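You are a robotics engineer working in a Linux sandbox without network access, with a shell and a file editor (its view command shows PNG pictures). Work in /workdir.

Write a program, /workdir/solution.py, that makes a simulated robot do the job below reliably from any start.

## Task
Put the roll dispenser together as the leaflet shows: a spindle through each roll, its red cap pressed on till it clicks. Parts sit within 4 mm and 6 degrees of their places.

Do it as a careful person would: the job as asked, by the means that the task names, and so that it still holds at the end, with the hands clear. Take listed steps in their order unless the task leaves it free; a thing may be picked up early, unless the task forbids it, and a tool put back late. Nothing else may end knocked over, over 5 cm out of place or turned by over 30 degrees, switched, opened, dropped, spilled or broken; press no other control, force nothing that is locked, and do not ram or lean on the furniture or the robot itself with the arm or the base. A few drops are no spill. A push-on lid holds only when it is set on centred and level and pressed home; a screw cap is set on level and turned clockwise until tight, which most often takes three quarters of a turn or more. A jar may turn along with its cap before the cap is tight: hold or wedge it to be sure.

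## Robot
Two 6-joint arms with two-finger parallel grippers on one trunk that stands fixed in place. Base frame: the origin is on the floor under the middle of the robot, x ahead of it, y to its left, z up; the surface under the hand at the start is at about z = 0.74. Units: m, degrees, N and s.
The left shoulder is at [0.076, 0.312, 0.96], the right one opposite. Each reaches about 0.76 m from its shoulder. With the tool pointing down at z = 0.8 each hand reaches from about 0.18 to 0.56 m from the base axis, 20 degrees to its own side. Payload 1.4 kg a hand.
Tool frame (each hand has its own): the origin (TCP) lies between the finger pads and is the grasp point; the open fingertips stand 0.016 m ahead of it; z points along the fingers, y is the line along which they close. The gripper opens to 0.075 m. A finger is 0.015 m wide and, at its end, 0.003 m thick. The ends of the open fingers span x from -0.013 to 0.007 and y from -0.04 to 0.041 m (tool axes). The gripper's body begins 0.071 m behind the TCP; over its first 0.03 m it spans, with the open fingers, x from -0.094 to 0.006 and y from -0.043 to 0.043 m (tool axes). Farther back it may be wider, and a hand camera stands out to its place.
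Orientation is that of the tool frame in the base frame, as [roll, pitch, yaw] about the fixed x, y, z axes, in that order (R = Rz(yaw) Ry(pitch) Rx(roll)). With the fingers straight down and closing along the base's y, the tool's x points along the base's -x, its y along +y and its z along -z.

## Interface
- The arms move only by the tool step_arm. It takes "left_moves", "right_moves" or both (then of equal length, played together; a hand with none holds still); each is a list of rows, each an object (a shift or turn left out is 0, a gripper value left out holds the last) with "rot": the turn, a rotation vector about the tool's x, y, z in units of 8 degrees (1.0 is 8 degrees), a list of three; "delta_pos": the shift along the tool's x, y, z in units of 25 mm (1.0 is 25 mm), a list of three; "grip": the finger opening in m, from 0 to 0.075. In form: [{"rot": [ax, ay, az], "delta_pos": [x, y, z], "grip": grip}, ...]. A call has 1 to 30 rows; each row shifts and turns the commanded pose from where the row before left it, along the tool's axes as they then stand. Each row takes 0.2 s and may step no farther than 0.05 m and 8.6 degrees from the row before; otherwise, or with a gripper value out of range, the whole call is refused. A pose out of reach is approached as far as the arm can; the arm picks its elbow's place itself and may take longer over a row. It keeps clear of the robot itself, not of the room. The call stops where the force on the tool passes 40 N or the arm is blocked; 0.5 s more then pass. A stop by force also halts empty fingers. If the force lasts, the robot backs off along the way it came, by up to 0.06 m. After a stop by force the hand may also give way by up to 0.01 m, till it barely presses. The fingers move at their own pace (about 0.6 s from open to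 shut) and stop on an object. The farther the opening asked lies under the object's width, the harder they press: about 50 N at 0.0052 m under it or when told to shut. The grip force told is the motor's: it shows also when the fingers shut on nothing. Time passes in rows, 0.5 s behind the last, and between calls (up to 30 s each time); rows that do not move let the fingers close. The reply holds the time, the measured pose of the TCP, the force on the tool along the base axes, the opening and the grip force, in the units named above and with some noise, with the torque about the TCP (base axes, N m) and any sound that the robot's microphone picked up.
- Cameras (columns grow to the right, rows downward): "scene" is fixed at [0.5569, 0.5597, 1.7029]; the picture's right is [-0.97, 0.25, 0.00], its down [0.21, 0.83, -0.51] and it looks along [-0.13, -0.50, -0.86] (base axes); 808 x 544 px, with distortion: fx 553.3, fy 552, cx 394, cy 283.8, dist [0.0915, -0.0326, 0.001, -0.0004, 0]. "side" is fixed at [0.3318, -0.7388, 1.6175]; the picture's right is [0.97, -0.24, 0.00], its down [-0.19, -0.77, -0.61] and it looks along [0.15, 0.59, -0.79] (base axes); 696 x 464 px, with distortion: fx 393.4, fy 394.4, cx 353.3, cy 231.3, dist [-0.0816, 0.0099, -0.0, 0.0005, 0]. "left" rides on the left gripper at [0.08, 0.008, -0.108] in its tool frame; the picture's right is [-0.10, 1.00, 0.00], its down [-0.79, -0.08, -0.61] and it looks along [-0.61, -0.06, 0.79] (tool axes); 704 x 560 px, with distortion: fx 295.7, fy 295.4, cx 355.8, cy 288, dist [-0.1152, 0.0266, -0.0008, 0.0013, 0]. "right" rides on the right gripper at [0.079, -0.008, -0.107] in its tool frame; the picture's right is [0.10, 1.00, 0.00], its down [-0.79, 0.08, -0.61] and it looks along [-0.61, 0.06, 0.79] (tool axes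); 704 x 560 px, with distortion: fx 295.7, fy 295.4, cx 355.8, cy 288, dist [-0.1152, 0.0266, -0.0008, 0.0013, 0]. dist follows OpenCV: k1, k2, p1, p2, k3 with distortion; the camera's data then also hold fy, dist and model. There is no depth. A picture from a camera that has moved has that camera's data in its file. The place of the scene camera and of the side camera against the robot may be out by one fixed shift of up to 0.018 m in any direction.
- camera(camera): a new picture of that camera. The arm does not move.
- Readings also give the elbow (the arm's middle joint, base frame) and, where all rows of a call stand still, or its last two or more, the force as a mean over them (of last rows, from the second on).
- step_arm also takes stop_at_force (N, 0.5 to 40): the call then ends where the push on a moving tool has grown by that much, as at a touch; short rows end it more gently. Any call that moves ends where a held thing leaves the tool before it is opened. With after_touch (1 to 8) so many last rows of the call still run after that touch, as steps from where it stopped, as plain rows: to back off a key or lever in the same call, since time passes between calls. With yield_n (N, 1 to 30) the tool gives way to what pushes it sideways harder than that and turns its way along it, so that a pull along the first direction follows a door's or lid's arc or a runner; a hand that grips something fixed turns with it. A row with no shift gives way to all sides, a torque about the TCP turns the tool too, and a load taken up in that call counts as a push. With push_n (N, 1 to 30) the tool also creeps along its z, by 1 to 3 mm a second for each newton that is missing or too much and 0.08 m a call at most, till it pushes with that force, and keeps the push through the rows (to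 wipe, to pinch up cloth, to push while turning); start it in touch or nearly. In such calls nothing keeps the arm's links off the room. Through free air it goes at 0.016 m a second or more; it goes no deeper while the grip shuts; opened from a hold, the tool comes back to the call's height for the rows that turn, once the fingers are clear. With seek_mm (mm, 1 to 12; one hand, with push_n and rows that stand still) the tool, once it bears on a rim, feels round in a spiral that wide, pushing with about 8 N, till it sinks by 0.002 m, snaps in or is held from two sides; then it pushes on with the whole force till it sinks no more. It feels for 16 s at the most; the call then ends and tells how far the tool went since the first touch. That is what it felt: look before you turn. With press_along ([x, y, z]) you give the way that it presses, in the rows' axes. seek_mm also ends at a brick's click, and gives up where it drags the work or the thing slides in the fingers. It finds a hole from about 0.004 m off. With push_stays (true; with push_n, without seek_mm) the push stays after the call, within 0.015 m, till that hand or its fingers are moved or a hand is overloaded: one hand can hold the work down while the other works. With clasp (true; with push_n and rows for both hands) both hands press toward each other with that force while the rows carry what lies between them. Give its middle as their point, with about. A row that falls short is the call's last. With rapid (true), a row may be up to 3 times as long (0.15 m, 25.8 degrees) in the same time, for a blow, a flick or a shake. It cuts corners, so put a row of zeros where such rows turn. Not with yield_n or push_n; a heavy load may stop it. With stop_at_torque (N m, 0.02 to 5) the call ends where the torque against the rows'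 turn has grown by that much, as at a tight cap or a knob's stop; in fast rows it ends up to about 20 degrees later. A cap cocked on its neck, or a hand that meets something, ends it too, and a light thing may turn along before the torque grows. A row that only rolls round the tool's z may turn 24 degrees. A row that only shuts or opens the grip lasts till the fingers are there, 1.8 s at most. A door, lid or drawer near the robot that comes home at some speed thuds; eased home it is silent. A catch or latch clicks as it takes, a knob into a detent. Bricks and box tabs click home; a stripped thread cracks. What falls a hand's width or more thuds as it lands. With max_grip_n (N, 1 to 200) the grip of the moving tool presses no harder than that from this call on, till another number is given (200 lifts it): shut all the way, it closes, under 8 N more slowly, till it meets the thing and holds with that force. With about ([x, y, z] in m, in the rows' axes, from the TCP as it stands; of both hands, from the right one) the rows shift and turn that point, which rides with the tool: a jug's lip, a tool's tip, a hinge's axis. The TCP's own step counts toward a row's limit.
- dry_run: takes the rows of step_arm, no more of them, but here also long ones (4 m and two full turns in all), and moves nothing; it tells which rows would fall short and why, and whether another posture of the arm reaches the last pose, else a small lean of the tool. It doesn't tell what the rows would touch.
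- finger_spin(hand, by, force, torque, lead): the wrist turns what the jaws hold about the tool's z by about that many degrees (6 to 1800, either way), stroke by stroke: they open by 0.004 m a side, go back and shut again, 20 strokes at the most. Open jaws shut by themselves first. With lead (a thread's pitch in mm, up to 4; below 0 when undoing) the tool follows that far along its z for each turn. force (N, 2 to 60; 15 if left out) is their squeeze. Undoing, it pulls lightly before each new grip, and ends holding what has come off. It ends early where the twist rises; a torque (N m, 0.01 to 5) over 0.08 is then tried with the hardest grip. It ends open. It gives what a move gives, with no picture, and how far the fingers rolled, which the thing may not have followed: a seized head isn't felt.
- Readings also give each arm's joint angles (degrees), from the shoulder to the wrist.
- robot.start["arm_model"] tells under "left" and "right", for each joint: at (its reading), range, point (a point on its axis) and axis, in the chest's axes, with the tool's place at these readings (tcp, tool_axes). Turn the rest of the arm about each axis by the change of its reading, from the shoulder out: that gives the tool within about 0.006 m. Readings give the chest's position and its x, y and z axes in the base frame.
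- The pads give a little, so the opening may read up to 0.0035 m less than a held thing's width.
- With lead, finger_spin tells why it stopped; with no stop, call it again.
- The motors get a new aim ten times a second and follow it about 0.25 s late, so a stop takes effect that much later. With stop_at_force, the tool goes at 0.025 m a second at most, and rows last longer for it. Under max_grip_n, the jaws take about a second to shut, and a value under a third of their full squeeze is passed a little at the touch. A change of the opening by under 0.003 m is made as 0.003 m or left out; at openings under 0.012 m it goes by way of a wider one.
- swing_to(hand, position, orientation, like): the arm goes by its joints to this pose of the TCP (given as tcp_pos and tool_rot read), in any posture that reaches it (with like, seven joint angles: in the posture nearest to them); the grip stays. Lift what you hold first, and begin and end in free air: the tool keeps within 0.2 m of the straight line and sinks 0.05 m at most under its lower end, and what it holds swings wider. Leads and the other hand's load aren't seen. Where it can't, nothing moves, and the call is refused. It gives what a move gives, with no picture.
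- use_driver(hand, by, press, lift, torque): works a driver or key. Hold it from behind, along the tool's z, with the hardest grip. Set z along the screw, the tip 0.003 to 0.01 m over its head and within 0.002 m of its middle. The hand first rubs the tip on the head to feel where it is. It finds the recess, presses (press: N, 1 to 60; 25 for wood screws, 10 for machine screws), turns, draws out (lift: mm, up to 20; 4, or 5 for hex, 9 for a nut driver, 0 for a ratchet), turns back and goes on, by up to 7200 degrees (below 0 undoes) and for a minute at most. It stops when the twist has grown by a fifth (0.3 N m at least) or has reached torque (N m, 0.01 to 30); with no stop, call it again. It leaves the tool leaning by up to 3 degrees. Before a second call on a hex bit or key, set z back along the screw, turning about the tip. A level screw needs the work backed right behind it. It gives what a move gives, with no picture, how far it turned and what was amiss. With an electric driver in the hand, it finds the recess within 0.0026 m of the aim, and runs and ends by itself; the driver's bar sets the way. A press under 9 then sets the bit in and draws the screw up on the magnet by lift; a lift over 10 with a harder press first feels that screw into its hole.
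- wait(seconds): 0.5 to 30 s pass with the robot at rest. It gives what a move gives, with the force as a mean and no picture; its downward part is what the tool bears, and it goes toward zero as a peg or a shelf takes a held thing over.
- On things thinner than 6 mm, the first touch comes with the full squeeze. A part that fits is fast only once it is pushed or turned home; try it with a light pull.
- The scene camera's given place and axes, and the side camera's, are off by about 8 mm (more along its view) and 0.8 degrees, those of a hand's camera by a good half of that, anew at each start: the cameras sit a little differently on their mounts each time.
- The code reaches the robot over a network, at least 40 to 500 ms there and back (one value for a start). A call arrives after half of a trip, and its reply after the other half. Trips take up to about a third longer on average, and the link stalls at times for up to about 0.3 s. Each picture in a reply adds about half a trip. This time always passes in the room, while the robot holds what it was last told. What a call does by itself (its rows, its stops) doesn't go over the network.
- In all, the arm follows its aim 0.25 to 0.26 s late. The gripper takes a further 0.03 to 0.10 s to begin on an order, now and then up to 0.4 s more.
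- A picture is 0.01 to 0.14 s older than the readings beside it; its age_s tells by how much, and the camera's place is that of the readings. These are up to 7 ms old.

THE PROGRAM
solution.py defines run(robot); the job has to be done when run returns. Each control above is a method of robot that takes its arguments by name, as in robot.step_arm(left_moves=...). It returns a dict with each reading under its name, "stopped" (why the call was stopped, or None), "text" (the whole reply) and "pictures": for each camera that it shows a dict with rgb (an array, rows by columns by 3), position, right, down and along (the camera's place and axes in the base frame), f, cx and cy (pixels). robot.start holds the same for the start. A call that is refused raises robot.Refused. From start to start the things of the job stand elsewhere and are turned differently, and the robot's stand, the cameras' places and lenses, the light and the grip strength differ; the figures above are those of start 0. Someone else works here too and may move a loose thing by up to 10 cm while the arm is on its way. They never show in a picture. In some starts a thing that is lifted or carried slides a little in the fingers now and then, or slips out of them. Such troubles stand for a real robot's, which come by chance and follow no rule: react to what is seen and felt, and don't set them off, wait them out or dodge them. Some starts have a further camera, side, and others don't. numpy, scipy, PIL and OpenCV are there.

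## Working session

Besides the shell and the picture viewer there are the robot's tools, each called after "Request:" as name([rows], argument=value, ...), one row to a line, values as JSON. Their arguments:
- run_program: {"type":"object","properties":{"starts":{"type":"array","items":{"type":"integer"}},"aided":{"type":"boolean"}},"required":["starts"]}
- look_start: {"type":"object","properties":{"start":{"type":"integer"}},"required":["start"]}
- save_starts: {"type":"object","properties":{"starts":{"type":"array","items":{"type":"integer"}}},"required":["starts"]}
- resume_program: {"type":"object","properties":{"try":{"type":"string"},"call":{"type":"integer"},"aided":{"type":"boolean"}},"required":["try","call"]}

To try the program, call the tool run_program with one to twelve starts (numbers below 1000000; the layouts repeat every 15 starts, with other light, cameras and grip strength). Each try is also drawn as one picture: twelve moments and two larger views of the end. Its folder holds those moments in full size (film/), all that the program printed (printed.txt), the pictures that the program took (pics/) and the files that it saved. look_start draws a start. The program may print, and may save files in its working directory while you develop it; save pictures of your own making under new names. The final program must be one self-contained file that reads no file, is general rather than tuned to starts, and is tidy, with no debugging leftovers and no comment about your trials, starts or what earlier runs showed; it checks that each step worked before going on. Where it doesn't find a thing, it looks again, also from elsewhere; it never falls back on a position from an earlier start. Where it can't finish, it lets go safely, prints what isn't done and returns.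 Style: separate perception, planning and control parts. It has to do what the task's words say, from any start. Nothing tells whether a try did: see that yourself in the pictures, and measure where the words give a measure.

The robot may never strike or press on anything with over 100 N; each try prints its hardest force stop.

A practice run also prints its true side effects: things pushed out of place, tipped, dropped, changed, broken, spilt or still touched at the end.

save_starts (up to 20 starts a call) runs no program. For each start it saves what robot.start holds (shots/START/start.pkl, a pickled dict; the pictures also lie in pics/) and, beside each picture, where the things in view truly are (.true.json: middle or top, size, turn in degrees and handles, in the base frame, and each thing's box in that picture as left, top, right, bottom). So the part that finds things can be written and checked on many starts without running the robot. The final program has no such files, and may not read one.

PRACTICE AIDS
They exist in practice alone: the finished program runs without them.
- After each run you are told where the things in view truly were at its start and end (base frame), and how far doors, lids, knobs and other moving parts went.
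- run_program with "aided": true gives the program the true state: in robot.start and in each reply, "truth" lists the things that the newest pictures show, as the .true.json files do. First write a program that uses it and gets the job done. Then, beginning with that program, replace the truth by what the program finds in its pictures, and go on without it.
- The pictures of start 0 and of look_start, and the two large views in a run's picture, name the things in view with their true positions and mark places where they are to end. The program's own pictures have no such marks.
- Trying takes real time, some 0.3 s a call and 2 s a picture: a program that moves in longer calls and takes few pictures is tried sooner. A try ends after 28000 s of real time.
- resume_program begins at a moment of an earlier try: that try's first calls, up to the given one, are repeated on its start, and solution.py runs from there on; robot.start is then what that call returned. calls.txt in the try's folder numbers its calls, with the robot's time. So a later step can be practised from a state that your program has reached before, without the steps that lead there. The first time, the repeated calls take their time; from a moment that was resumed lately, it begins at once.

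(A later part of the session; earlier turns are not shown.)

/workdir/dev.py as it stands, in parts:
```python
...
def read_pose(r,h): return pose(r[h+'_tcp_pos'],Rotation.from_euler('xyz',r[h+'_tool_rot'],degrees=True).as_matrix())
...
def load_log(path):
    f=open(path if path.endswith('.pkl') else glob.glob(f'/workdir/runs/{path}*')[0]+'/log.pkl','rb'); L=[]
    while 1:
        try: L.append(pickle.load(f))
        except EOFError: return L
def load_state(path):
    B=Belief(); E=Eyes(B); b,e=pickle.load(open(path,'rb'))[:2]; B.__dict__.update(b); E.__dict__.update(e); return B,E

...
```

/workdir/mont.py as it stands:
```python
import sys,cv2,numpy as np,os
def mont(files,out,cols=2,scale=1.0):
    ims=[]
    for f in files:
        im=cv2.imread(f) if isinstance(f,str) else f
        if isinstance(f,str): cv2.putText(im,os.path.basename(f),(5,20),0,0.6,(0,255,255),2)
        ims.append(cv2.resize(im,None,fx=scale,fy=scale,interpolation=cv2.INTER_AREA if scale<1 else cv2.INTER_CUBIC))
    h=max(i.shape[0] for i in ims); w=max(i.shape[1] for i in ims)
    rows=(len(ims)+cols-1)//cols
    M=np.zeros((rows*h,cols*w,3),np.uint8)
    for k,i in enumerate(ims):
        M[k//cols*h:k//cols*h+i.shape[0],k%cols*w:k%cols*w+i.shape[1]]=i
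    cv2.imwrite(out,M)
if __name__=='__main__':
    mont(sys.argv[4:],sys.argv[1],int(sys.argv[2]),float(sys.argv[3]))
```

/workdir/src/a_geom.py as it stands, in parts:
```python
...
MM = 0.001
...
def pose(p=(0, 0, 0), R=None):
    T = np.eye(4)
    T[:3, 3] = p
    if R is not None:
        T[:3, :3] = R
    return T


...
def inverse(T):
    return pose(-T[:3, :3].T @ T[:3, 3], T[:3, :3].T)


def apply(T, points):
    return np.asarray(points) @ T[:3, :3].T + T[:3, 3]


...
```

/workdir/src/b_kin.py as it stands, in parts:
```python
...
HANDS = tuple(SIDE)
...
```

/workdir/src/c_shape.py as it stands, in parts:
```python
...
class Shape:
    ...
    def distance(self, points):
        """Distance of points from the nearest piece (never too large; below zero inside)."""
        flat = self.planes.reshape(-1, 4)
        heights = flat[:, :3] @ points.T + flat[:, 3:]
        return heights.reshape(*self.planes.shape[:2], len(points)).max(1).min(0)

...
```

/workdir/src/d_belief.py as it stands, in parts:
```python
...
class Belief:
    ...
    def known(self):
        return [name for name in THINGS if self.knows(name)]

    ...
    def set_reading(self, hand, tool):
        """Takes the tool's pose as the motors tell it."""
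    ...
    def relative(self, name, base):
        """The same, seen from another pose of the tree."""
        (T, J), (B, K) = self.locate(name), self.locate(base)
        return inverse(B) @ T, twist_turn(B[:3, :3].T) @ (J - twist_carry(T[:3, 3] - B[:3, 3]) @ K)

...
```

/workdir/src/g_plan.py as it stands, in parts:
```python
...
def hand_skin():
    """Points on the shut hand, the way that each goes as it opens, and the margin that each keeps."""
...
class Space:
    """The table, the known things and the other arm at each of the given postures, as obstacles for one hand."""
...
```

```bash
cd /workdir; cat src/g_plan.py src/h_work.py
```

```text
# ======================================================================================
# Planning: clearance and ways through the air
# ======================================================================================
FAR = 0.03
HAND_BALLS = ((-0.044, 0, -0.08), (0.06, 0, -0.11))


@functools.lru_cache(maxsize=None)
def hand_skin():
    """Points on the shut hand, the way that each goes as it opens, and the margin that each keeps."""
    shape = gripper_shape(20)
    fine, coarse = shape.skin(5 * MM), shape.skin(16 * MM)
    points = np.vstack([fine[fine[:, 2] > -0.025], coarse[coarse[:, 2] <= -0.025]])
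    points = np.vstack([points[shape.distance(points) > -1 * MM], WRIST_IN_TOOL])
    way = np.outer(np.sign(points[:, 1]) * (points[:, 2] > -0.06), EY / 2)
    return points - 0.02 * way, way, np.r_[0.007 * ramp(-points[:-1, 2], 0.0, 0.07), 0.055]


@functools.lru_cache(maxsize=None)
def thing_skin(shape):
    return shape.skin(0.016 if min(shape.high - shape.low) > 0.05 else 0.01)


class Space:
    """The table, the known things and the other arm at each of the given postures, as obstacles for one hand."""

    def __init__(self, belief, hand, skip=(), postures=()):
        self.belief, self.hand, other = belief, hand, OTHER[hand]
        solids = [(belief.shapes[name], belief.pose(name), 0.015 if name == 'leaflet' else 0.0)
                  for name in belief.known() if name not in skip and belief.parent[name] != hand]
        solids.append((mount_shape(), np.eye(4), 0.0))
        solids += [(belief.gripper(other), belief.tool_at(other, q), 0.008) for q in postures]
        self.arm = np.reshape([belief.balls(other, q) for q in postures], (-1, 3))
        self.hands = np.reshape([apply(belief.tool_at(other, q), HAND_BALLS) for q in postures], (-1, 3))
        self.solids = [(shape, inverse(T), margin) for shape, T, margin in solids]
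        boxes = np.array([apply(T, lattice(*zip(s.low - margin, s.high + margin))) for s, T, margin in solids])
        self.lows, self.highs = boxes.min(1), boxes.max(1)

    def gaps(self, poses, points, margins=0.0, table=1.0, far=FAR):
        """For each pose, how far its points stay from everything (far at most); table scales the height."""
        poses = np.reshape(poses, (-1, 4, 4))
        world = poses[:, :3, :3] @ points.T + poses[:, :3, 3:]
        margins = np.broadcast_to(margins, len(points))
        gaps = np.minimum((world[:, 2] - TABLE - margins).min(1) * table, far)
        low, high = world - margins - far, world + margins + far
        overlap = (low.min((0, 2)) < self.highs) & (high.max((0, 2)) > self.lows)
        for k in np.flatnonzero(overlap.all(1)):
            shape, back, margin = self.solids[k]
            near = ((low < self.highs[k, :, None]) & (high > self.lows[k, :, None])).all(1) & (gaps[:, None] > 0)
            which, point = np.nonzero(near)
            if len(which):
                np.minimum.at(gaps, which, shape.distance(apply(back, world[which, :, point])) - margins[point] - margin)
        for centre in self.arm:
            if norm(np.clip(centre, low.min((0, 2)), high.max((0, 2))) - centre) < ARM_RADIUS:
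                gaps = np.minimum(gaps, (norm(world - centre[:, None], axis=1) - margins).min(1) - ARM_RADIUS - 0.01)
        return gaps

    def hand_gaps(self, tools, opening, table=1.0, far=FAR):
        points, way, margins = hand_skin()
        return self.gaps(tools, points + opening * way, margins, table, far)

    def moving_gaps(self, joints, opening):
        """The same at these joint angles, for the hand, what it holds, and its arm against the other one."""
        belief, load = self.belief, self.belief.load(self.hand)
        tools = np.array([belief.tool_at(self.hand, q) for q in joints])
        gaps = self.hand_gaps(tools, opening)
        if load:
            gaps = np.minimum(gaps, self.gaps(tools @ belief.local[load], thing_skin(belief.shapes[load])))
        arms = np.array([belief.balls(self.hand, q) for q in joints])
        apart = norm(arms[:, :, None] - np.vstack([self.arm, self.hands]), axis=3).min((1, 2), initial=1.0)
        return np.minimum(gaps, apart - 2 * ARM_RADIUS - 0.01)


def joint_line(a, b, step=4 * DEG):
    return np.linspace(a, b, int(np.abs((b - a) * (1.3, 1.3, 1, 1, 1, 0.7)).max() / step) + 2)[1:]


def plan_way(belief, hand, goal, opening):
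    """Joint angles to go through toward the goal, over the things; None if there is no clear way."""
    space, start = Space(belief, hand, postures=[belief.joints(OTHER[hand])]), belief.joints(hand)

    def raised(q, angle):
        q = q + np.array([0, -1.2, 0.2, 1, 0, 0]) * angle * DEG
        q[3] = min(q[3], JOINT_HIGH[3] - 3 * DEG + belief.local[f'joints {hand}'][3])
        return q
    ends, best = space.moving_gaps([start, goal], opening), (-np.inf, None)
    if ends[1] < min(ends[0], 0):
        return None
    for up, down in sorted(itertools.product((0, 6, 14, 26), repeat=2), key=sum):
        corners = [start] + [raised(q, angle) for q, angle in ((start, up), (goal, down)) if angle] + [goal]
        way = np.vstack([joint_line(a, b) for a, b in zip(corners, corners[1:])])
        steps = np.arange(len(way))
        needed = np.minimum(np.minimum(ends[0] + 2 * MM * steps, ends[1] + 2 * MM * steps[::-1]) - 3 * MM, 0.025)
        found = space.moving_gaps(way, opening)
        if (found >= needed).all():
            return corners[1:]
        if (found >= np.minimum(needed, 0.008)).all() and (found - needed).min() > best[0]:
            best = (found - needed).min(), corners[1:]
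    return best[1]


def plan_view(belief, hands, targets, rays, distances, postures=()):
    """A hand and a pose of its tool from which its camera sees the targets, the first along one of the rays."""
    rolls = np.array([turn(EZ * roll * DEG) for roll in range(0, 360, 20)])
    aims = np.array([facing(unit((u, v, 1))).T for u, v in ((0, -0.5), (0, -0.25), (0.5, -0.45), (-0.5, -0.45))])
    turns = (np.array([facing(ray) for ray in rays])[:, None, None] @ rolls[:, None] @ aims).reshape(len(rays), -1, 3, 3)
    cameras = np.tile(np.eye(4), (len(distances), *turns.shape[:2], 1, 1))
    cameras[..., :3, :3] = turns
    cameras[..., :3, 3] = targets[0] - np.multiply.outer(distances, rays)[:, :, None]
    cameras = cameras.reshape(-1, 4, 4)
    points = (targets - cameras[:, None, :3, 3]) @ cameras[:, :3, :3]
    u, v = np.abs(points[..., 0] / points[..., 2]), points[..., 1] / points[..., 2]
    hidden = (points[..., 2] < 0.05) | (u > 1.05) | (v < -0.9) | (v > np.maximum(u - 0.5, -0.2))
    entries = []
    for hand in hands:
        tools = cameras @ inverse(belief.local[f'camera {hand}'])
        q, room = belief.joints_for(hand, tools)
        costs = 6 * hidden.mean(1) + 2 * ramp(room, 12 * DEG, 2 * DEG) + 0.5 * norm(q - belief.joints(hand), axis=1)
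        space = Space(belief, hand, postures=postures)
        for k in [k for k in np.argsort(costs) if room[k] > 2 * DEG][:150]:
            if space.moving_gaps([q[k]], OPEN)[0] > 0.025:
                entries.append((costs[k], hand, tools[k]))
                break
    return min(entries, key=lambda entry: entry[0])[1:] if entries else None


def facing(ray):
    """A rotation that turns z into the ray."""
    side = unit(np.cross(ray, EX if abs(ray[0]) < 0.8 else EY))
    return np.c_[side, np.cross(ray, side), ray]


def downward(azimuths, tilts):
    """Rays that slant down by these tilts from the vertical, toward these azimuths."""
    return np.array([turn(EZ * azimuth) @ turn(EY * -tilt * DEG) @ -EZ for azimuth in azimuths for tilt in tilts])


# ======================================================================================
# Planning: grasps
# ======================================================================================
def grasp_pose(along, pitch, flip, depth):
    """The tool in the frame of a long thing that it takes from above; the pitch leans it toward +x."""
    R = turn(EY * pitch) @ turn(EZ * np.pi * flip) @ TOOL_DOWN
    return pose(EX * along - R[:, 2] * depth, R)


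def backed(tool, distance):
    """The tool drawn back along its fingers."""
    return tool @ pose(EZ * -distance)


HOVER = 0.065
# One end of a transfer: its choices, each a row of poses of the thing (the first is where the fingers
# close or open), what each choice costs, the fingers' opening, and what may be touched.
Station = namedtuple('Station', 'places costs opening skip')
Grasps = namedtuple('Grasps', 'poses costs')
Choice = namedtuple('Choice', 'cost hand grasp picks')


def tools_at(station, grasps):
    """Tool poses by grasp, choice and step; the last two steps lead away along the fingers."""
    tools = station.places @ np.reshape(grasps, (-1, 1, 1, 4, 4))
    return np.concatenate([tools, backed(tools[:, :, :1], 0.03), backed(tools[:, :, :1], HOVER)], 2)


def reach_costs(belief, hand, tools, leeway):
    room = belief.joints_for(hand, tools)[1].min(-1) + leeway * 2.5 * DEG
    return np.where(room > 2 * DEG, 2 * ramp(room, 10 * DEG, 2 * DEG) ** 2, np.inf)


def cheapest(space, station, tools, costs, limit, leeway):
    """The cost and number of the station's best choice, with its clearance counted in."""
    best, order = (np.inf, None), np.argsort(costs)
    for batch in np.split(order, range(6, len(order), 6)):
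        batch = batch[costs[batch] < min(limit, best[0] - 0.5)]
        if not len(batch):
            break
        gaps = space.hand_gaps(tools[batch, 0], station.opening, 2.5, 0.008) + leeway * 2 * MM
        for k, gap in sorted(zip(batch, gaps), key=lambda entry: costs[entry[0]] + narrowness(entry[1])):
            if costs[k] + narrowness(gap) < min(limit, best[0]):
                gap = min(gap, space.hand_gaps(tools[k, 1:], station.opening, 2.5, 0.008).min() + leeway * 2 * MM)
                best = min(best, (costs[k] + narrowness(gap), k), key=lambda entry: entry[0])
    return best


def narrowness(gap):
    return 3 * ramp(gap, 6.5 * MM, 1.5 * MM) ** 2 if gap > 1.5 * MM else np.inf


def choose_grasp(belief, hands, grasps, stations, leeway=False, enough=8):
    """The hand, the grasp and the choice at each station that cost the least together, or None.

    With leeway, the margins that a first plan keeps may be used up.
    """
    entries, best = [], Choice(np.inf, None, None, None)
    tools = [tools_at(station, grasps.poses) for station in stations]
    for hand in hands:
        costs = [station.costs + reach_costs(belief, hand, T, leeway) for station, T in zip(stations, tools)]
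        spaces = [Space(belief, hand, station.skip) for station in stations]
        bounds = grasps.costs + sum(c.min(1) for c in costs)
        entries += [(bounds[g], g, hand, costs, spaces) for g in np.flatnonzero(np.isfinite(bounds))]
    for total, g, hand, costs, spaces in sorted(entries, key=lambda entry: entry[0])[:80]:
        enough -= best.hand is not None
        if total >= best.cost - 0.1 or enough < 0:
            break
        picks = []
        for station, T, c, space in zip(stations, tools, costs, spaces):
            if total < best.cost:
                total -= c[g].min()
                cost, k = cheapest(space, station, T[g], c[g], best.cost - total, leeway)
                total, picks = total + cost, picks + [k]
        if total < best.cost:
            best = Choice(total, hand, grasps.poses[g], picks)
    return best if best.hand else None


def one_grasp(grasp):
    return Grasps(grasp[None], np.zeros(1))


def keep_grasp(belief, hand, grasp, stations):
    return choose_grasp(belief, [hand], one_grasp(grasp), stations, leeway=True)


def grasps_of(alongs, pitches, depth, along_unit=30):
    """All grasps at these places (mm) and pitches (degrees); those in the middle and upright cost least."""
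    table = lattice(alongs, pitches, (0, 1))
    poses = np.array([grasp_pose(along * MM, pitch * DEG, flip, depth) for along, pitch, flip in table])
    return Grasps(poses, (table[:, 0] / along_unit) ** 2 + (table[:, 1] / 30) ** 2)


def usual_grasps(grasps):
    """The cheapest grasp of each orientation."""
    poses = grasps.poses[np.argsort(grasps.costs)]
    return poses[np.sort(np.unique(poses[:, :3, :3].round(3) + 0.0, axis=0, return_index=True)[1])]


def round_station(rows, costs, opening, skip, most_lean, lifts=(0,)):
    """Any of these rows of poses, with the hand leaning sideways by up to so many degrees, if need be a little high."""
    table = lattice(range(len(rows)), np.linspace(-1, 1, 2 * (most_lean // 6) + 1) * most_lean, lifts)
    places = [shifted(np.array(rows[int(k)]) @ spun(EX * lean * DEG), EZ * lift * MM) for k, lean, lift in table]
    costs = np.array(costs)[table[:, 0].astype(int)] + 2 * (table[:, 1] / max(most_lean, 1)) ** 2 + (table[:, 2] / 4) ** 2
    return Station(np.array(places), costs, opening, skip)


def upright_grasp(local):
    """The tool as seen from the round thing in it, rolled about the thing's axis till it stands above."""
    grasp = inverse(local)
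    return spun(EX * -np.arctan2(grasp[1, 2], -grasp[2, 2])) @ grasp
# ======================================================================================
# Planning: how each part is held, and where it goes
# ======================================================================================
SPINDLE_HOME, SPINDLE_START, CAP_HOME, CAP_START = 0.004, 0.258, -0.127, -0.152
BAR_SEAT = pose((0, PEG_ROW, PLATE_TOP + 0.011))
ABOVE = 0.05
Hold = namedtuple('Hold', 'width opening force')
HOLDS = {'frame': Hold(0.008, 0.03, 200), 'bar': Hold(0.02, 0.036, 200),
         **dict.fromkeys(ROLLS, Hold(0.044, 0.058, 20)), **dict.fromkeys(SPINDLES + CAPS, Hold(0.027, 0.044, 200))}


def end_grasps(side, table):
    """Grasps of a knob or cap in which the fingers point toward the frame but stay off its wall."""
    poses = [grasp_pose(side * along * MM, side * pitch * DEG, flip, 0.006) for along, pitch, flip, _ in table]
    return Grasps(np.array(poses), np.array(table)[:, 3])


def wall_grasps():
    """The frame is drawn by the tooth of a wall that is nearest to its middle."""
    grasps = grasps_of([0], range(-30, 31, 10), 0.0)
    teeth = [pose((side * 0.109, -0.008, 0.04), turn(EZ * np.pi / 2)) for side in (1, -1)]
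    return Grasps(np.vstack([tooth @ grasps.poses for tooth in teeth]), np.tile(grasps.costs, 2))


KNOB_GRASPS = end_grasps(1, [(125.5, 25, 0, 0), (130, 33, 1, 0.3), (124.5, 16, 0, 0.2), (128, 40, 1, 0.6),
                             (124, 6, 0, 0.5), (124.5, -5, 0, 0.9), (126.5, 33, 0, 1)])
CAP_GRASPS = end_grasps(-1, [(2, 33, 1, 0), (6, 33, 0, 0.3), (1.5, 22, 1, 0.3), (4, 40, 0, 0.6),
                             (1.5, 10, 1, 0.7), (1.5, -2, 1, 1.2), (2.5, 42, 1, 1.3)])
# The hands and grasps that fit a part, and the wider choice of grasps that serves to shift it.
FITTING = {'frame': (HANDS, wall_grasps()), 'bar': (HANDS, grasps_of((-25, 0, 25), range(-27, 28, 9), 0.012)),
           **dict.fromkeys(ROLLS, (HANDS, grasps_of(range(-30, 31, 15), range(-36, 37, 9), 0.008))),
< truncated lines 281-285 >
...romkeys(CAPS, grasps_of([0], range(-45, 46, 9), 0.006))}


def on_axis(cradle, x=0.0, up=0.0):
    """A pose on a cradle's axis, in the frame's own axes."""
    return pose((x, CRADLES[cradle], AXIS_HEIGHT + up))


def spindle_pose(cradle, x, knob_up, tip_up):
    """The same for a spindle whose two ends ride so much above the axis."""
    slope = (knob_up - tip_up) / (KNOB_FACE + SPINDLE_HALF)
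    return on_axis(cradle, x, tip_up + slope * SPINDLE_HALF) @ spun(EY * -slope)


def with_tip_moved(spindle, shift):
    """A spindle's pose, swung about its knob."""
    knob = apply(spindle, EX * KNOB_FACE)
    return pose(knob) @ spun(np.cross(shift, EX) / (KNOB_FACE + SPINDLE_HALF)) @ pose(-knob) @ spindle


def pick_station(belief, name):
    """Where a thing lies now; the bar can be taken a little askew, as the jaws then square it."""
    most_lean = 0 if name == 'frame' else 18 if name == 'bar' else 42
    opening = 0.053 if name in ROLLS and belief.parent[name] == 'frame' else HOLDS[name].opening
    lifts = (0,) if most_lean == 0 else (0, 3, 6, 9) if name in ROLLS else (0, 3, 6) if name == 'bar' else (0, 2, 4)
    return round_station([[levelled(belief.pose(name))]], [0], opening, (), most_lean, lifts)


def seat_station(belief, name, seat):
    """A roll or the bar is lowered onto its seat in the frame, either way round."""
    places = [belief.pose('frame') @ seat @ way_round for way_round in BOTH_WAYS]
    opening, most_lean = (0.026, 0) if name == 'bar' else (0.053, 42)
    return round_station([[T, shifted(T, EZ * ABOVE)] for T in places], [0, 0], opening, (name,), most_lean)


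LANE_STOPS = (SPINDLE_HOME, 0.016, 0.041, 0.08, 0.14, 0.19, 0.222, SPINDLE_START)


def lane_station(belief, name, cradle):
    """A spindle's poses from home back to where it sets out; its knob rides high where it has to."""
    frame, rows, costs = belief.pose('frame'), [], []
    space = Space(belief, 'right', (name, 'frame', *ROLLS))
    for rise in (0, 1, 2):
        knob_ups = np.interp(LANE_STOPS, (0.01, 0.04, 0.16), (0.001, 0.002 + 0.002 * rise, 0.002 + 0.007 * rise))
        row = [frame @ spindle_pose(cradle, x, up, 0.003) for x, up in zip(LANE_STOPS, knob_ups)]
        rows.append(row + [shifted(row[-1], EZ * 0.03)])
        costs.append(0.3 * rise + narrowness(space.gaps(row, thing_skin(belief.shapes[name])).min()))
    return round_station(rows, costs, 0.042, (name,), 30)


def cap_station(belief, name, cradle):
    places = [belief.pose('frame') @ on_axis(cradle, x, up) for x, up in ((CAP_HOME, 0), (CAP_START, 0), (CAP_START, 0.03))]
    return round_station([places], [0], 0.042, (name, belief.seated(SPINDLES, cradle)), 30)


def plan_hook(belief, name):
    """A hand, and the two poses between which its shut fingers draw a long thing nearer."""
    bar, radius = levelled(belief.pose(name)), belief.shapes[name].high[1] / MM
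    bar = bar if bar[:2, 1] @ (bar[:2, 3] - shoulder('left' if bar[1, 3] > 0 else 'right')[:2]) > 0 else bar @ HALF_TURN
    table = lattice((-50, 0, 50), radius + np.arange(8, 33, 4), (-7, -4, -1), range(20, 51, 5), (0, 15, 165, 180, 195, 345))
    poses = [pose(np.array([x, y, z]) * MM) @ pose(R=turn(EX * lean * DEG) @ turn(EZ * spin * DEG) @ TOOL_DOWN)
             @ pose(EZ * -0.016) for x, y, z, lean, spin in table]
    clear = Space(belief, 'right').hand_gaps(bar @ poses, 0.0, far=0.008) > 2 * MM
    grasps = Grasps(np.array(poses)[clear], (table[:, 1] / 20 + table[:, 2] / 4 + table[:, 3] / 30)[clear])
    row = [bar @ pose(EY * -way) for way in (0, 0.04, 0.075)]
    choice = choose_grasp(belief, HANDS, grasps, [Station(np.array([row]), np.zeros(1), 0.0, (name,))])
    return choice and (choice.hand, row[0] @ choice.grasp, row[-1] @ choice.grasp)


# ======================================================================================
# Planning: room to work in
# ======================================================================================
# Areas in the frame's own axes (middle, half size): under the frame, at the spindles' way in,
# along all of their lane, and where the caps are pressed on.
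FOOTPRINT = (0.0, 0.0), (0.113, 0.104)
GATE = (0.143, 0.016), (0.03, 0.088)
LANE = (0.265, 0.016), (0.152, 0.088)
CAP_SIDE = (-0.185, 0.016), (0.075, 0.088)
LEANS = (-22, -11, 0, 11, 22)
Slide = namedtuple('Slide', 'cost way in_the_way')


def outside(areas, sites, points):
    """How far points stay outside the areas of a frame at one site or at many."""
    local = (points[..., :2] - sites[..., None, :2, 3]) @ sites[..., :2, :2]
    return np.min([(np.abs(local - middle) - half).max(-1) for middle, half in areas], 0)


def inside_table(belief, points):
    low, high = belief.table_top
    return np.minimum(points[..., :2] - low, high - points[..., :2]).min(-1)


def ground_plan(belief, names):
    points = np.vstack([apply(belief.pose(name), thing_skin(belief.shapes[name])) for name in names] + [np.zeros((1, 3))])
    points = points[points[:, 2] < TABLE + 0.12]
    return points[np.unique(np.round(points[:, :2] / 0.012), axis=0, return_index=True)[1]]


def lying_about(belief, names):
    return [name for name in names if belief.knows(name) and belief.parent[name] is None]


def fixtures(belief):
    """What stays where it is: the leaflet, the rest and the spindles on it."""
    return lying_about(belief, ('leaflet', 'rest')) + belief.children('rest')


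def frame_gaps(belief, sites, names):
    """How far the things stay from a frame at each of the sites."""
    return outside([FOOTPRINT], sites, ground_plan(belief, names)).min(-1)


def edge_gaps(belief, sites):
    """How far its corners stay inside the table's edge and in front of the robot's platform."""
    corners = np.swapaxes(sites[..., :3, :3] @ lattice((-0.113, 0.113), (-0.104, 0.104), [0]).T + sites[..., :3, 3:], -1, -2)
    return np.minimum(inside_table(belief, corners) + 0.025, corners[..., 0] - 0.165).min(-1)


def in_lanes(belief, sites, name):
    """Whether a thing lies where the spindles or the caps come in."""
    return (outside([LANE, CAP_SIDE], sites, ground_plan(belief, [name])).min(-1) < 0.015) & (name not in ROLLS)


def loose_things(belief):
    return lying_about(belief, (*ROLLS, *SPINDLES, *CAPS, 'bar'))


def rooms_along(belief, hands, rows, grasps, leans=LEANS):
    """The joints' least room along rows of poses, for each hand and grasp, at the lean that suits it best."""
    tools = np.array([[spun(EX * lean * DEG) @ grasp for grasp in grasps] for lean in leans])
    slant = 18 * DEG * (1 + tools[:, :, 2, 2])
    return np.concatenate([(belief.joints_for(hand, rows[..., None, None, :, :] @ tools)[1].min(-3) - slant).max(-2)
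                           for hand in hands], -1)


def fitting_rooms(belief, name, sites):
    """The same for fitting a part: by site of the frame, by cradle that it may go to, and by hand and grasp."""
    if name in SPINDLES + CAPS:
        xs = (CAP_HOME, CAP_START) if name in CAPS else (SPINDLE_HOME, 0.09, 0.18, SPINDLE_START)
        rows = [[on_axis(cradle, x, 0.01) for x in xs] for cradle in (0, 2)]
    else:
        seat = BAR_SEAT if name == 'bar' else on_axis(ROLLS.index(name))
        rows = [[seat, shifted(seat, EZ * HOVER)]]
    hands, grasps = FITTING[name]
    return rooms_along(belief, hands, sites[:, None, None] @ rows, usual_grasps(grasps), LEANS if name in SPINDLES + CAPS else [0])


def work_costs(belief, sites):
    """How near to their limits the joints come at each site of the frame, and how many parts need two grasps."""
    rooms, costs = [], np.zeros(len(sites))
    for names in (SPINDLES, CAPS, ['bar'], ROLLS[:1]):
        hands, grasps = FITTING[names[0]]
        fits = fitting_rooms(belief, names[0], sites)
        rooms.append(fits.max(2).min(1))
        for name in filter(belief.knows, names):
            picks = rooms_along(belief, hands, belief.pose(name)[None], usual_grasps(grasps))
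            costs += 0.8 * ramp(np.minimum(fits, picks).max(2), 7 * DEG, 0).mean(1)
    room = np.min(rooms, 0)
    return np.where(room > DEG, costs + 4 * ramp(room, 14 * DEG, DEG) ** 2, np.inf)


def site_costs(belief, sites):
    """What speaks against doing the job at each site: the table's edge, fixtures, and the arms' reach."""
    fixed = ground_plan(belief, fixtures(belief))
    gap, gate, lane = (outside(areas, sites, fixed).min(1) for areas in ([FOOTPRINT], [GATE, CAP_SIDE], [LANE]))
    gap = np.minimum(gap, edge_gaps(belief, sites))
    costs = 3 * ramp(gap, 0.045, 0.015) ** 2 + 3 * ramp(gate, 0.05, 0.0) ** 2 + ramp(lane, 0.025, 0.0)
    costs[(gap < 0.015) | (gate < 0)] = np.inf
    for batch in np.array_split(np.flatnonzero(np.isfinite(costs)), 10):
        costs[batch] += work_costs(belief, sites[batch])
    return costs + 0.3 * sum(in_lanes(belief, sites, name) for name in loose_things(belief))


def plan_slide(belief, site):
    """The best way to slide the frame to a site, round a corner if need be, and what has to be shifted first."""
    start = belief.pose('frame')
    short = wrap(heading(site) - heading(start))
    angles = [short] + [short - np.copysign(2 * np.pi, short)] * bool(abs(short) > 120 * DEG)
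    table = lattice(*[np.arange(-3, 4) * 0.035] * 2, (0.05, 0.5, 0.95), angles)
    corners = np.c_[(start[:2, 3] + site[:2, 3]) / 2 + table[:, :2], table[:, 2] * table[:, 3]]
    ends = np.c_[np.tile(site[:2, 3], (len(table), 1)), table[:, 3]]
    states = np.concatenate([np.linspace(np.r_[start[:2, 3], 0], corners, 11), np.linspace(corners, ends, 11)[1:]])
    ways = flat_pose(states[..., 0], states[..., 1], TABLE, heading(start) + states[..., 2])

    def judged(gaps, least):
        return (gaps < min(gaps[0, 0] - 3 * MM, least)).any(0), 2 * (ramp(gaps, 0.035, 0.01) ** 2).mean(0)
    blocked, costs = judged(np.minimum(frame_gaps(belief, ways, fixtures(belief)), edge_gaps(belief, ways)), 0.014)
    costs += np.where(blocked, np.inf, 1.5 * norm(np.diff(states, axis=0) * (1, 1, 0.1), axis=2).sum(0))
    hits = {}
    for name in loose_things(belief):
        hits[name], tight = judged(frame_gaps(belief, ways, [name]), 0.02)
        costs += np.where(hits[name], 0.7, tight)
    best = np.argmin(costs)
    return Slide(costs[best], ways[:, best], [name for name in hits if hits[name][best]])


def slide_station(slide):
    """All of a slide or, where no one grasp can follow it that far, its first part."""
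    rows = [slide.way[np.linspace(last, 0, 21).round().astype(int)] for last in (20, 15, 11, 7)]
    costs = np.array([0, 3, 3.5, 4]) + (0 if np.isfinite(slide.cost) else np.inf)
    return Station(np.array(rows), costs, HOLDS['frame'].opening, ('frame', *slide.in_the_way))


def choose_site(belief):
    """Where the frame had best stand, so that one hand can work at each of its ends."""
    now = belief.pose('frame')
    x, y, yaw = lattice(range(320, 531, 15), range(-260, 381, 20), range(-120, -59, 6)).T
    sites = np.vstack([[now], flat_pose(x * MM, y * MM, TABLE, yaw * DEG)])
    costs = site_costs(belief, sites)
    guesses = costs + 1.5 * norm(sites[:, :2, 3] - now[:2, 3], axis=1)
    guesses += 0.7 * sum(frame_gaps(belief, sites, [name]) < 0.02 for name in loose_things(belief))
    tried, best = [], (costs[0] - 0.4, now)
    for k in np.argsort(guesses):
        if guesses[k] >= best[0] or len(tried) > 15:
            break
        if all(norm(sites[k, :2, 3] - place) > 0.025 for place in tried):
            tried.append(sites[k, :2, 3])
            slide = plan_slide(belief, sites[k])
            stations = [pick_station(belief, 'frame')._replace(skip=slide.in_the_way), slide_station(slide)]
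            if costs[k] + slide.cost < best[0] and choose_grasp(belief, *FITTING['frame'], stations):
                best = costs[k] + slide.cost, sites[k]
    return best[1]


def free_spots(belief, name, sites):
    """Poses of a thing on the table that are clear of the work at the frame's sites, and their room."""
    shape = belief.shapes[name]
    x, y, yaw = lattice(range(250, 581, 30), range(-600, 601, 30), range(0, 360, 30)).T
    spots = flat_pose(x * MM, y * MM, 0, yaw * DEG) @ stance(name)
    axis = spots[:, None, :3, 3] + spots[:, None, :3, 0] * np.linspace(shape.low[0], shape.high[0], 9)[:, None]
    others = ground_plan(belief, [other for other in belief.known() if other != name and belief.parent[other] not in HANDS])
    gaps = [cKDTree(others[:, :2]).query(axis[..., :2])[0], inside_table(belief, axis) - 0.01, axis[..., 0] - 0.18]
    gaps += [outside([FOOTPRINT], site, axis) - 0.015 for site in sites]
    for area, parts in ((LANE, SPINDLES), (GATE, CAPS), (CAP_SIDE, CAPS)):
        if name not in ROLLS and any(belief.parent.get(part) != 'frame' for part in parts):
            gaps.append(outside([area], sites[-1], axis))
    gap = np.min(gaps, (0, 2)) - shape.high[1]
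    return spots[gap > 0.024], gap[gap > 0.024]


def spot_station(belief, name, sites, targets=()):
    """The best free spots to which a thing can be brought, and from which it can go on to the frame.

    The frame is to stand at the last of the sites; the targets, where known, are the thing's stations there.
    """
    def linked(hands, grasps, elsewhere):
        rooms = [rooms_along(belief, hands, spots[:, None], backed(grasps, way), [0]) for way in (0, HOVER)]
        return np.min(rooms, 0) - 5 * np.maximum(min(elsewhere.max(), 7 * DEG) - elsewhere, 0)
    now, (spots, gap) = belief.pose(name), free_spots(belief, name, sites)
    if belief.parent[name] in HANDS:
        there = linked([belief.parent[name]], upright_grasp(belief.local[name])[None], np.zeros(1))
    else:
        grasps = usual_grasps(SHIFTING[name])
        there = linked(HANDS, grasps, rooms_along(belief, HANDS, levelled(now)[None], grasps))
    hands, grasps = FITTING[name][0], usual_grasps(FITTING[name][1])
    fits = fitting_rooms(belief, name, sites[-1][None])[0].min(0)
    if targets:
        choices = [choose_grasp(belief, [hand], one_grasp(grasp), targets) for hand in hands for grasp in grasps]
        fits = np.array([(8 - choice.cost if choice else -20) * DEG for choice in choices])
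    onward = linked(hands, grasps, fits)
    way = norm(spots[:, :2, 3] - now[:2, 3], axis=1)
    costs = 2 * ramp(gap, 0.06, 0.024) ** 2 + 1.5 * way + 3 * (way < 0.06) * (spots[:, :3, 0] @ now[:3, 0] > 0.9)
    costs += 2 * ramp(onward.max(1), 14 * DEG, 0) ** 2 + 10 * ramp(onward.max(1), 2 * DEG, -30 * DEG)
    order = np.argsort(costs + 12 * ramp(there.max(1), 6 * DEG, -10 * DEG))
    yaws = np.arctan2(spots[order, 1, 0], spots[order, 0, 0]).round(2)
    best = order[sorted({*range(16), *(k for yaw in set(yaws) for k in np.flatnonzero(yaws == yaw)[:2])})]
    tools = spots[best] @ grasps[onward[best].argmax(1) % len(grasps)]
    tight = ramp(Space(belief, hands[0], (name,)).hand_gaps(tools, HOLDS[name].opening, 9), 0.012, 0.002)
    rows = [[spots[k], shifted(spots[k], EZ * ABOVE)] for k in best]
    return round_station(rows, costs[best] + 5 * tight, HOLDS[name].opening, (name,), 0 if name == 'bar' else 18)
```

```bash
cd /workdir; sed -n 348,400p runs/010_start7/trace.txt | cut -c1-170; sed -n 424,453p runs/010_start7/trace.txt | cut -c1-170 | grep -v settle; cat > t13.py <<'E'
from dev import *
run,call,pre=sys.argv[1],int(sys.argv[2]),sys.argv[3]
L=load_log(run); d=glob.glob(f'runs/{run}*')[0]
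B,E=load_state(f'{d}/pre{pre}.pkl')
r=L[call][2]
for h in HANDS: B.set_reading(h,read_pose(r,h)); B.opening[h]=r[h+'_width']
h=B.parent['bar']
T=B.relative(h,'frame')[0]; print(T[:3,3]/MM); print(T[:3,:3])
S=Space(B,h,('bar',))
pts,way,mar=hand_skin(); P=apply(B.pose(h),pts+B.opening[h]*way)
for n in B.known():
    if n=='bar': continue
    dist=B.shapes[n].distance(apply(inverse(B.pose(n)),P)); k=dist.argmin()
    if dist[k]<0.02: print(n,dist[k]/MM,(pts[k]+B.opening[h]*way[k])/MM, apply(inverse(B.pose('frame')),P[k])/MM)
E
python3 t13.py 010_start13 410 405;python3 t13.py 010_start13 445 439
```

```text
==== fit_bar() after call 313 t510
  314 t513 approach>go>travel R n5 at[ 400 -444  823] F[-1  0  0] w35.6 lead[0 0 0 0 0 0] push0   
315 LOOK right by approach 0.5s rest:0,-8,0/-1 bar:-2,-7,0/0
  316 t516 take>close_in>line R n5 at[ 419 -447  762] F[-3  1  1] w35.6 lead[0 0 0 0 0 0] push0   
  317 t517 close_in>settle>line R n1 at[ 422 -445  761] F[1 1 0] w35.6 lead[0 0 0 0 0 0] push0   
  318 t518 close_in>settle>line R n1 at[ 420 -446  761] F[ 1 -1 -2] w35.6 lead[0 0 0 0 0 0] push0   
  319 t519 take>close_in>grip R n1 at[ 421 -446  761] F[-1  0 -1] w19.2 lead[0 0 0 0 0 0] push0   
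  320 t521 fetch>lift>line R n5 at[ 421 -446  821] F[ 0  0 -2] w19.2 lead[0 0 0 0 0 0] push0   
  321 t523 go>park>travel L n10 at[270 420 975] F[2 0 1] w52.7 lead[ 0  0  1 -1  0  0] push0   
  322 t528 line_up>go>travel R n16 at[337  67 830] F[-2 -1  0] w19.2 lead[ 0  0  0 -1  0  0] push0 on frame [-88.1 -86.7  79.8] [ 91.9 -87.5  78.9]  
323 LOOK right by line_up 1.4s frame:6,-6,1/-1 green:0,-5,-1/-1 white:0,-5,-1/-1 brown:0,-4,0/-1 bar:1,-5,-1/-1
  324 t530 settle_load>settle>line R n1 at[336  69 824] F[-1 -3  1] w19.2 lead[0 0 0 0 0 0] push0 on frame [-90.6 -89.2  73.6] [ 89.4 -88.4  73. ]  
  325 t532 method>fit_bar>line R n3 at[337  68 801] F[-2 -2  0] w19.2 lead[ 0  0  0 -1  0  0] push0 on frame [-89.1 -88.   50.9] [ 90.9 -88.4  50.9]  
326 LOOK right by fit_bar 1.2s frame:6,-6,1/-1 green:0,-5,-1/-1 white:0,-4,-1/-1 brown:0,-3,0/-1 bar:0,-4,-1/-1
  327 t534 method>fit_bar>line R n1 at[337  68 796] F[0 0 1] w19.2 lead[ 0  0  1 -1  0  0] push0 on frame [-89.7 -89.   45.7] [ 90.3 -89.   45.1]  
  328 t535 method>fit_bar>line R n3 at[335  69 789] F[-2 -3 14] w19.2 lead[ 0  1  1 -1 -1  0] push0 on frame [-90.7 -89.9  38.6] [ 89.3 -89.7  37.7]  
  329 t537 method>fit_bar>line R n2 at[336  69 798] F[ 0  0 -1] w19.2 lead[0 0 0 0 0 0] push0 on frame [-90.1 -89.   47.5] [ 89.9 -89.3  46.9]  
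330 LOOK right by fit_bar 1.3s frame:5,-5,1/-1 green:0,-5,-1/-1 white:0,-4,0/-1 brown:0,-3,0/-1 bar:0,-3,-2/-1
  331 t539 method>fit_bar>line R n1 at[337  68 797] F[ 0  0 -2] w19.2 lead[0 0 0 0 0 0] push0 on frame [-89.2 -88.8  46.1] [ 90.8 -89.1  45.9]  
  332 t540 settle_load>settle>line R n1 at[337  68 797] F[-2 -1 -1] w19.2 lead[0 0 0 0 0 0] push0 on frame [-89.5 -89.   45.9] [ 90.5 -89.3  45.7]  
  333 t541 settle_load>settle>line R n1 at[336  68 797] F[-2 -3  0] w19.2 lead[0 0 0 0 0 0] push0 on frame [-89.5 -89.2  45.5] [ 90.5 -89.4  45.9]  
  334 t542 settle_load>settle>line R n1 at[336  68 797] F[-3 -3  0] w19.2 lead[ 0  0  1 -1 -1  0] push0 on frame [-89.6 -89.1  45.7] [ 90.4 -89.3  45.8]  
  335 t544 method>fit_bar>line R n3 at[336  69 788] F[-2 -4 14] w19.2 lead[ 0  0  1 -2 -1  0] push0 on frame [-90.4 -89.4  38. ] [ 89.6 -89.1  36.8]  
  336 t545 method>fit_bar>line R n2 at[337  68 797] F[ 0  1 -2] w19.2 lead[ 0 -1  1  0  0  0] push0 on frame [-88.7 -88.8  46.4] [ 91.3 -89.2  46.4]  
337 LOOK right by fit_bar 1.4s green:0,-6,0/-1 white:1,-4,0/-1 brown:0,-3,0/-1 bar:0,-3,-2/-1
  338 t547 method>fit_bar>line R n1 at[338  65 797] F[ 3  3 -2] w19.2 lead[ 0 -1  1  0  0  0] push0 on frame [-85.8 -88.9  45.3] [ 94.2 -89.7  45.9]  
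  339 t548 settle_load>settle>line R n1 at[337  66 797] F[-2 -2 -1] w19.2 lead[ 0 -1  1  0  0  0] push0 on frame [-86.9 -89.2  45.2] [ 93.1 -89.2  45.5]  
  340 t549 settle_load>settle>line R n1 at[337  66 797] F[-2 -2  0] w19.2 lead[0 0 0 0 0 0] push0 on frame [-87.  -89.2  45.4] [ 93.  -89.   45.7]  
  341 t550 settle_load>settle>line R n1 at[338  66 797] F[-3 -2 -1] w19.2 lead[0 0 0 0 0 0] push0 on frame [-86.5 -88.2  45.5] [ 93.5 -88.6  45.5]  
  342 t552 method>fit_bar>line R n3 at[337  68 789] F[-1 -1 12] w19.2 lead[ 0  0  1 -1 -1  0] push0 on frame [-88.9 -89.6  38.5] [ 91.1 -89.2  36.8]  
  343 t553 method>fit_bar>line R n2 at[336  71 799] F[-1 -3 -1] w19.2 lead[ 0 -1  0  0  0  0] push0 on frame [-92.8 -89.7  48.1] [ 87.2 -89.2  47.7]  
344 LOOK right by fit_bar 1.0s frame:5,-5,1/-1 green:0,-5,-1/-1 white:0,-4,-1/-1 brown:0,-3,0/-1 bar:0,-3,-2/-1
  345 t555 method>fit_bar>line R n1 at[336  70 797] F[1 1 0] w19.2 lead[0 0 0 0 0 0] push0 on frame [-91.1 -89.1  45.4] [ 88.9 -89.5  45.5]  
  346 t556 settle_load>settle>line R n1 at[336  70 797] F[-1 -2  0] w19.2 lead[0 0 0 0 0 0] push0 on frame [-91.6 -89.3  45.3] [ 88.4 -89.6  45.5]  
  347 t557 settle_load>settle>line R n1 at[336  71 797] F[-2 -2  0] w19.2 lead[0 0 0 0 0 0] push0 on frame [-92.9 -89.3  45.5] [ 87.1 -89.6  45.7]  
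  348 t558 settle_load>settle>line R n1 at[337  71 796] F[-2 -3 -1] w19.2 lead[0 0 0 0 0 0] push0 on frame [-92.  -87.8  45.1] [ 88.  -88.2  44.7]  
  349 t560 method>fit_bar>line R n3 at[335  73 789] F[ 0 -1 12] w19.2 lead[ 0  0  1 -1 -1  0] push0 on frame [-94.6 -89.1  38.5] [ 85.4 -89.   37.1]  
  350 t561 method>fit_bar>line R n2 at[338  69 798] F[ 0  1 -2] w19.2 lead[ 0  0  0  0 -1  0] push0 on frame [-90.1 -87.7  47.6] [ 89.9 -88.3  46.8]  
351 LOOK right by fit_bar 1.0s frame:5,-5,1/-1 green:0,-6,0/-1 white:1,-4,0/-1 brown:1,-3,0/-1 bar:0,-3,-2/-1
  352 t563 method>fit_bar>line R n1 at[338  68 798] F[-1 -1 -1] w19.2 lead[ 0  0  0 -1 -1  0] push0 on frame [-89.5 -88.7  47. ] [ 90.5 -88.8  46.8]  
  353 t564 settle_load>settle>line R n1 at[338  67 797] F[-2 -1  0] w19.2 lead[ 0  0  0 -1 -1  0] push0 on frame [-88.3 -88.6  45.4] [ 91.7 -88.9  46.1]  
  354 t565 settle_load>settle>line R n1 at[338  68 795] F[ 1  2 -1] w19.2 lead[ 0  0  0 -2 -1  1] push0 on frame [-88.3 -88.2  43.1] [ 91.7 -88.5  44.1]  
  355 t566 settle_load>settle>line R n1 at[339  68 794] F[-2 -2 -2] w19.2 lead[ 0  0  0 -2 -1  1] push0 on frame [-88.4 -87.8  42.3] [ 91.6 -88.1  43. ]  
  356 t567 method>fit_bar>line R n3 at[337  70 789] F[-3 -3  8] w19.2 lead[ 0  0  1 -3 -2  1] push0 on frame [-91.4 -88.3  38.9] [ 88.6 -88.3  37.4]  
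  357 t569 method>fit_bar>line R n3 at[335  69 798] F[ 2  3 -1] w19.2 lead[0 0 0 1 0 0] push0 on frame [-90.8 -91.5  47.4] [ 89.2 -91.2  46.3]  
358 LOOK right by fit_bar 1.0s frame:5,-5,1/-1 green:0,-6,0/-1 white:1,-4,0/-1 brown:0,-3,0/-1 bar:0,-3,-2/-1
  359 t571 method>fit_bar>line R n1 at[336  67 798] F[1 2 0] w19.2 lead[0 0 0 0 0 0] push0 on frame [-88.9 -89.9  46.8] [ 91.1 -90.7  46.5]  
  360 t572 settle_load>settle>line R n1 at[335  68 796] F[ 3  2 -1] w19.2 lead[ 0 -1  0  0  0  0] push0 on frame [-89.6 -91.8  44.4] [ 90.4 -91.8  45.4]  
  361 t573 settle_load>settle>line R n1 at[334  67 796] F[ 0 -1 -1] w19.2 lead[ 0 -1  1  0  0  0] push0 on frame [-89.3 -92.   44. ] [ 90.7 -92.2  45. ]  
  362 t574 settle_load>settle>line R n1 at[335  68 796] F[-1 -1  0] w19.2 lead[ 0 -1  1  0  0  0] push0 on frame [-89.9 -91.2  44.8] [ 90.1 -91.3  45.2]  
  363 t575 method>fit_bar>line R n3 at[336  70 789] F[ 1  2 10] w19.2 lead[ 0  0  1 -1  0  0] push0 on frame [-91.9 -89.8  39. ] [ 88.1 -90.1  36.6]  
  364 t577 method>fit_bar>line R n3 at[337  69 821] F[-1  0 -2] w19.2 lead[ 0 -1  0  0  0  0] push0 on frame [-90.6 -89.   70.1] [ 89.4 -89.6  69.8]  
TROUBLE the guide bar does not go onto its pegs ['attempt', 'method', 'fit_bar']
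==== fit_bar() after call 386 t609
  387 t613 approach>go>travel R n12 at[ 339 -263  823] F[0 0 1] w36.2 lead[0 0 0 0 0 1] push0   
388 LOOK right by approach 0.7s frame:5,-5,1/-1 rest:0,-7,0/-1 bar:0,-6,0/-1 s3:5,-6,0/179
  389 t616 take>close_in>line R n5 at[ 341 -243  763] F[-1 -1  2] w36.2 lead[0 0 0 0 0 0] push0   
  391 t618 take>close_in>grip R n1 at[ 339 -242  761] F[1 0 0] w19.2 lead[0 0 0 0 0 0] push0   
  392 t620 fetch>lift>line R n5 at[ 339 -241  818] F[ 1  0 -2] w19.2 lead[ 0 -1  0  1  0  0] push0   
  393 t623 go>park>travel L n10 at[270 417 972] F[2 1 0] w52.7 lead[ 1  0  0  0  0 -1] push0   
  394 t626 line_up>go>travel R n9 at[335  70 829] F[-3 -3  0] w19.2 lead[0 0 0 0 0 0] push0 on frame [-90.9 -89.5  78.2] [ 89.1 -89.   78. ]  
395 LOOK right by line_up 7.3s green:5,-6,0/-1 white:5,-6,1/-1 brown:5,-4,0/-1 bar:3,-1,0/0 ['MISSED', 'frame']
396 LOOK scene by find 0.9s frame:4,-5,1/-1 rest:0,-7,0/-1 green:5,-6,0/-1 white:5,-6,1/-1 brown:5,-4,0/-1 bar:4,-2,-1/0 s1:5,-4,1/-1 s2:5,-6,0/179 s3:5,-6,0/179 c1:7,-6,
  399 t638 method>fit_bar>line R n3 at[337  68 802] F[ 1  1 -1] w19.2 lead[ 0  0  1 -1  0  0] push0 on frame [-89.9 -88.   50.2] [ 90.1 -88.4  50.5]  
400 LOOK right by fit_bar 1.1s frame:4,-5,1/-1 green:5,-6,0/-1 white:5,-5,1/-1 brown:5,-4,0/-1 bar:4,-1,-1/-1
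  401 t640 method>fit_bar>line R n1 at[336  64 795] F[2 2 0] w19.2 lead[ 0 -1  1 -1  0  0] push0 on frame [-87.5 -90.2  42.7] [ 92.5 -90.6  43.4]  
  403 t642 method>fit_bar>line R n3 at[336  69 791] F[-2 -1 11] w19.2 lead[ 0  1  0 -1  0  0] push0 on frame [-91.7 -88.2  39.2] [ 88.3 -88.3  38.5]  
  404 t644 method>fit_bar>line R n2 at[336  66 799] F[ 1  1 -2] w19.2 lead[ 0 -1  0  0  0  0] push0 on frame [-89.1 -89.   46.6] [ 90.9 -89.4  47.4]  
405 LOOK right by fit_bar 0.8s frame:4,-5,1/-1 green:5,-6,0/-1 white:5,-5,1/-1 brown:5,-4,0/-1 bar:3,-1,-1/0
  406 t646 method>fit_bar>line R n1 at[336  66 797] F[ 1  2 -2] w19.2 lead[0 0 0 0 0 0] push0 on frame [-89.  -89.9  45.4] [ 91.  -90.2  45.2]  
  410 t650 method>fit_bar>line R n4 at[335  68 784] F[-2 -2  1] w19.2 lead[0 0 0 0 0 0] push0 on frame [-91. -90.  32.] [ 89.  -89.5  31.4]  
  411 t652 method>fit_bar>line R n2 at[336  68 775] F[-1  1  1] w19.2 lead[ 0  0  0  0 -1  0] push0 on frame [-90.6 -89.8  23.7] [ 89.4 -89.3  22.7]  
  412 t653 fit_bar>let_go>grip R n1 at[336  67 775] F[0 0 1] w26.2 lead[0 0 0 0 0 0] push0   
  413 t655 let_go>back_off>line R n5 at[342  47 834] F[ 0  1 -2] w26.2 lead[ 0 -1  1  0  0  0] push0   
414 LOOK right by confirm 0.9s frame:4,-5,1/-1 green:5,-6,0/-1 white:5,-6,1/-1 brown:5,-4,0/-1 bar:1,-1,-1/-1
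==== inspect() after call 414 t655
[ 29.88 -93.76  46.55]
[[ 0.89 -0.01 -0.45]
 [-0.   -1.    0.  ]
 [-0.45 -0.   -0.89]]
frame 5.5871362823719934 [  6.   -12.25  16.  ] [ 28.17 -81.47  29.57]
brown roll 14.287031134141818 [  0.77 -13.    12.15] [ 25.22 -80.71  35.35]
[  4.96 -90.04  36.17]
[[ 0.95  0.   -0.3 ]
 [ 0.   -1.   -0.  ]
 [-0.3   0.   -0.95]]
frame 4.111273064758225 [  6.   -12.19   6.62] [  8.62 -77.84  28.03]
brown roll 8.314797066804564 [  0.   -18.91 -13.67] [  9.01 -71.1   49.18]
```

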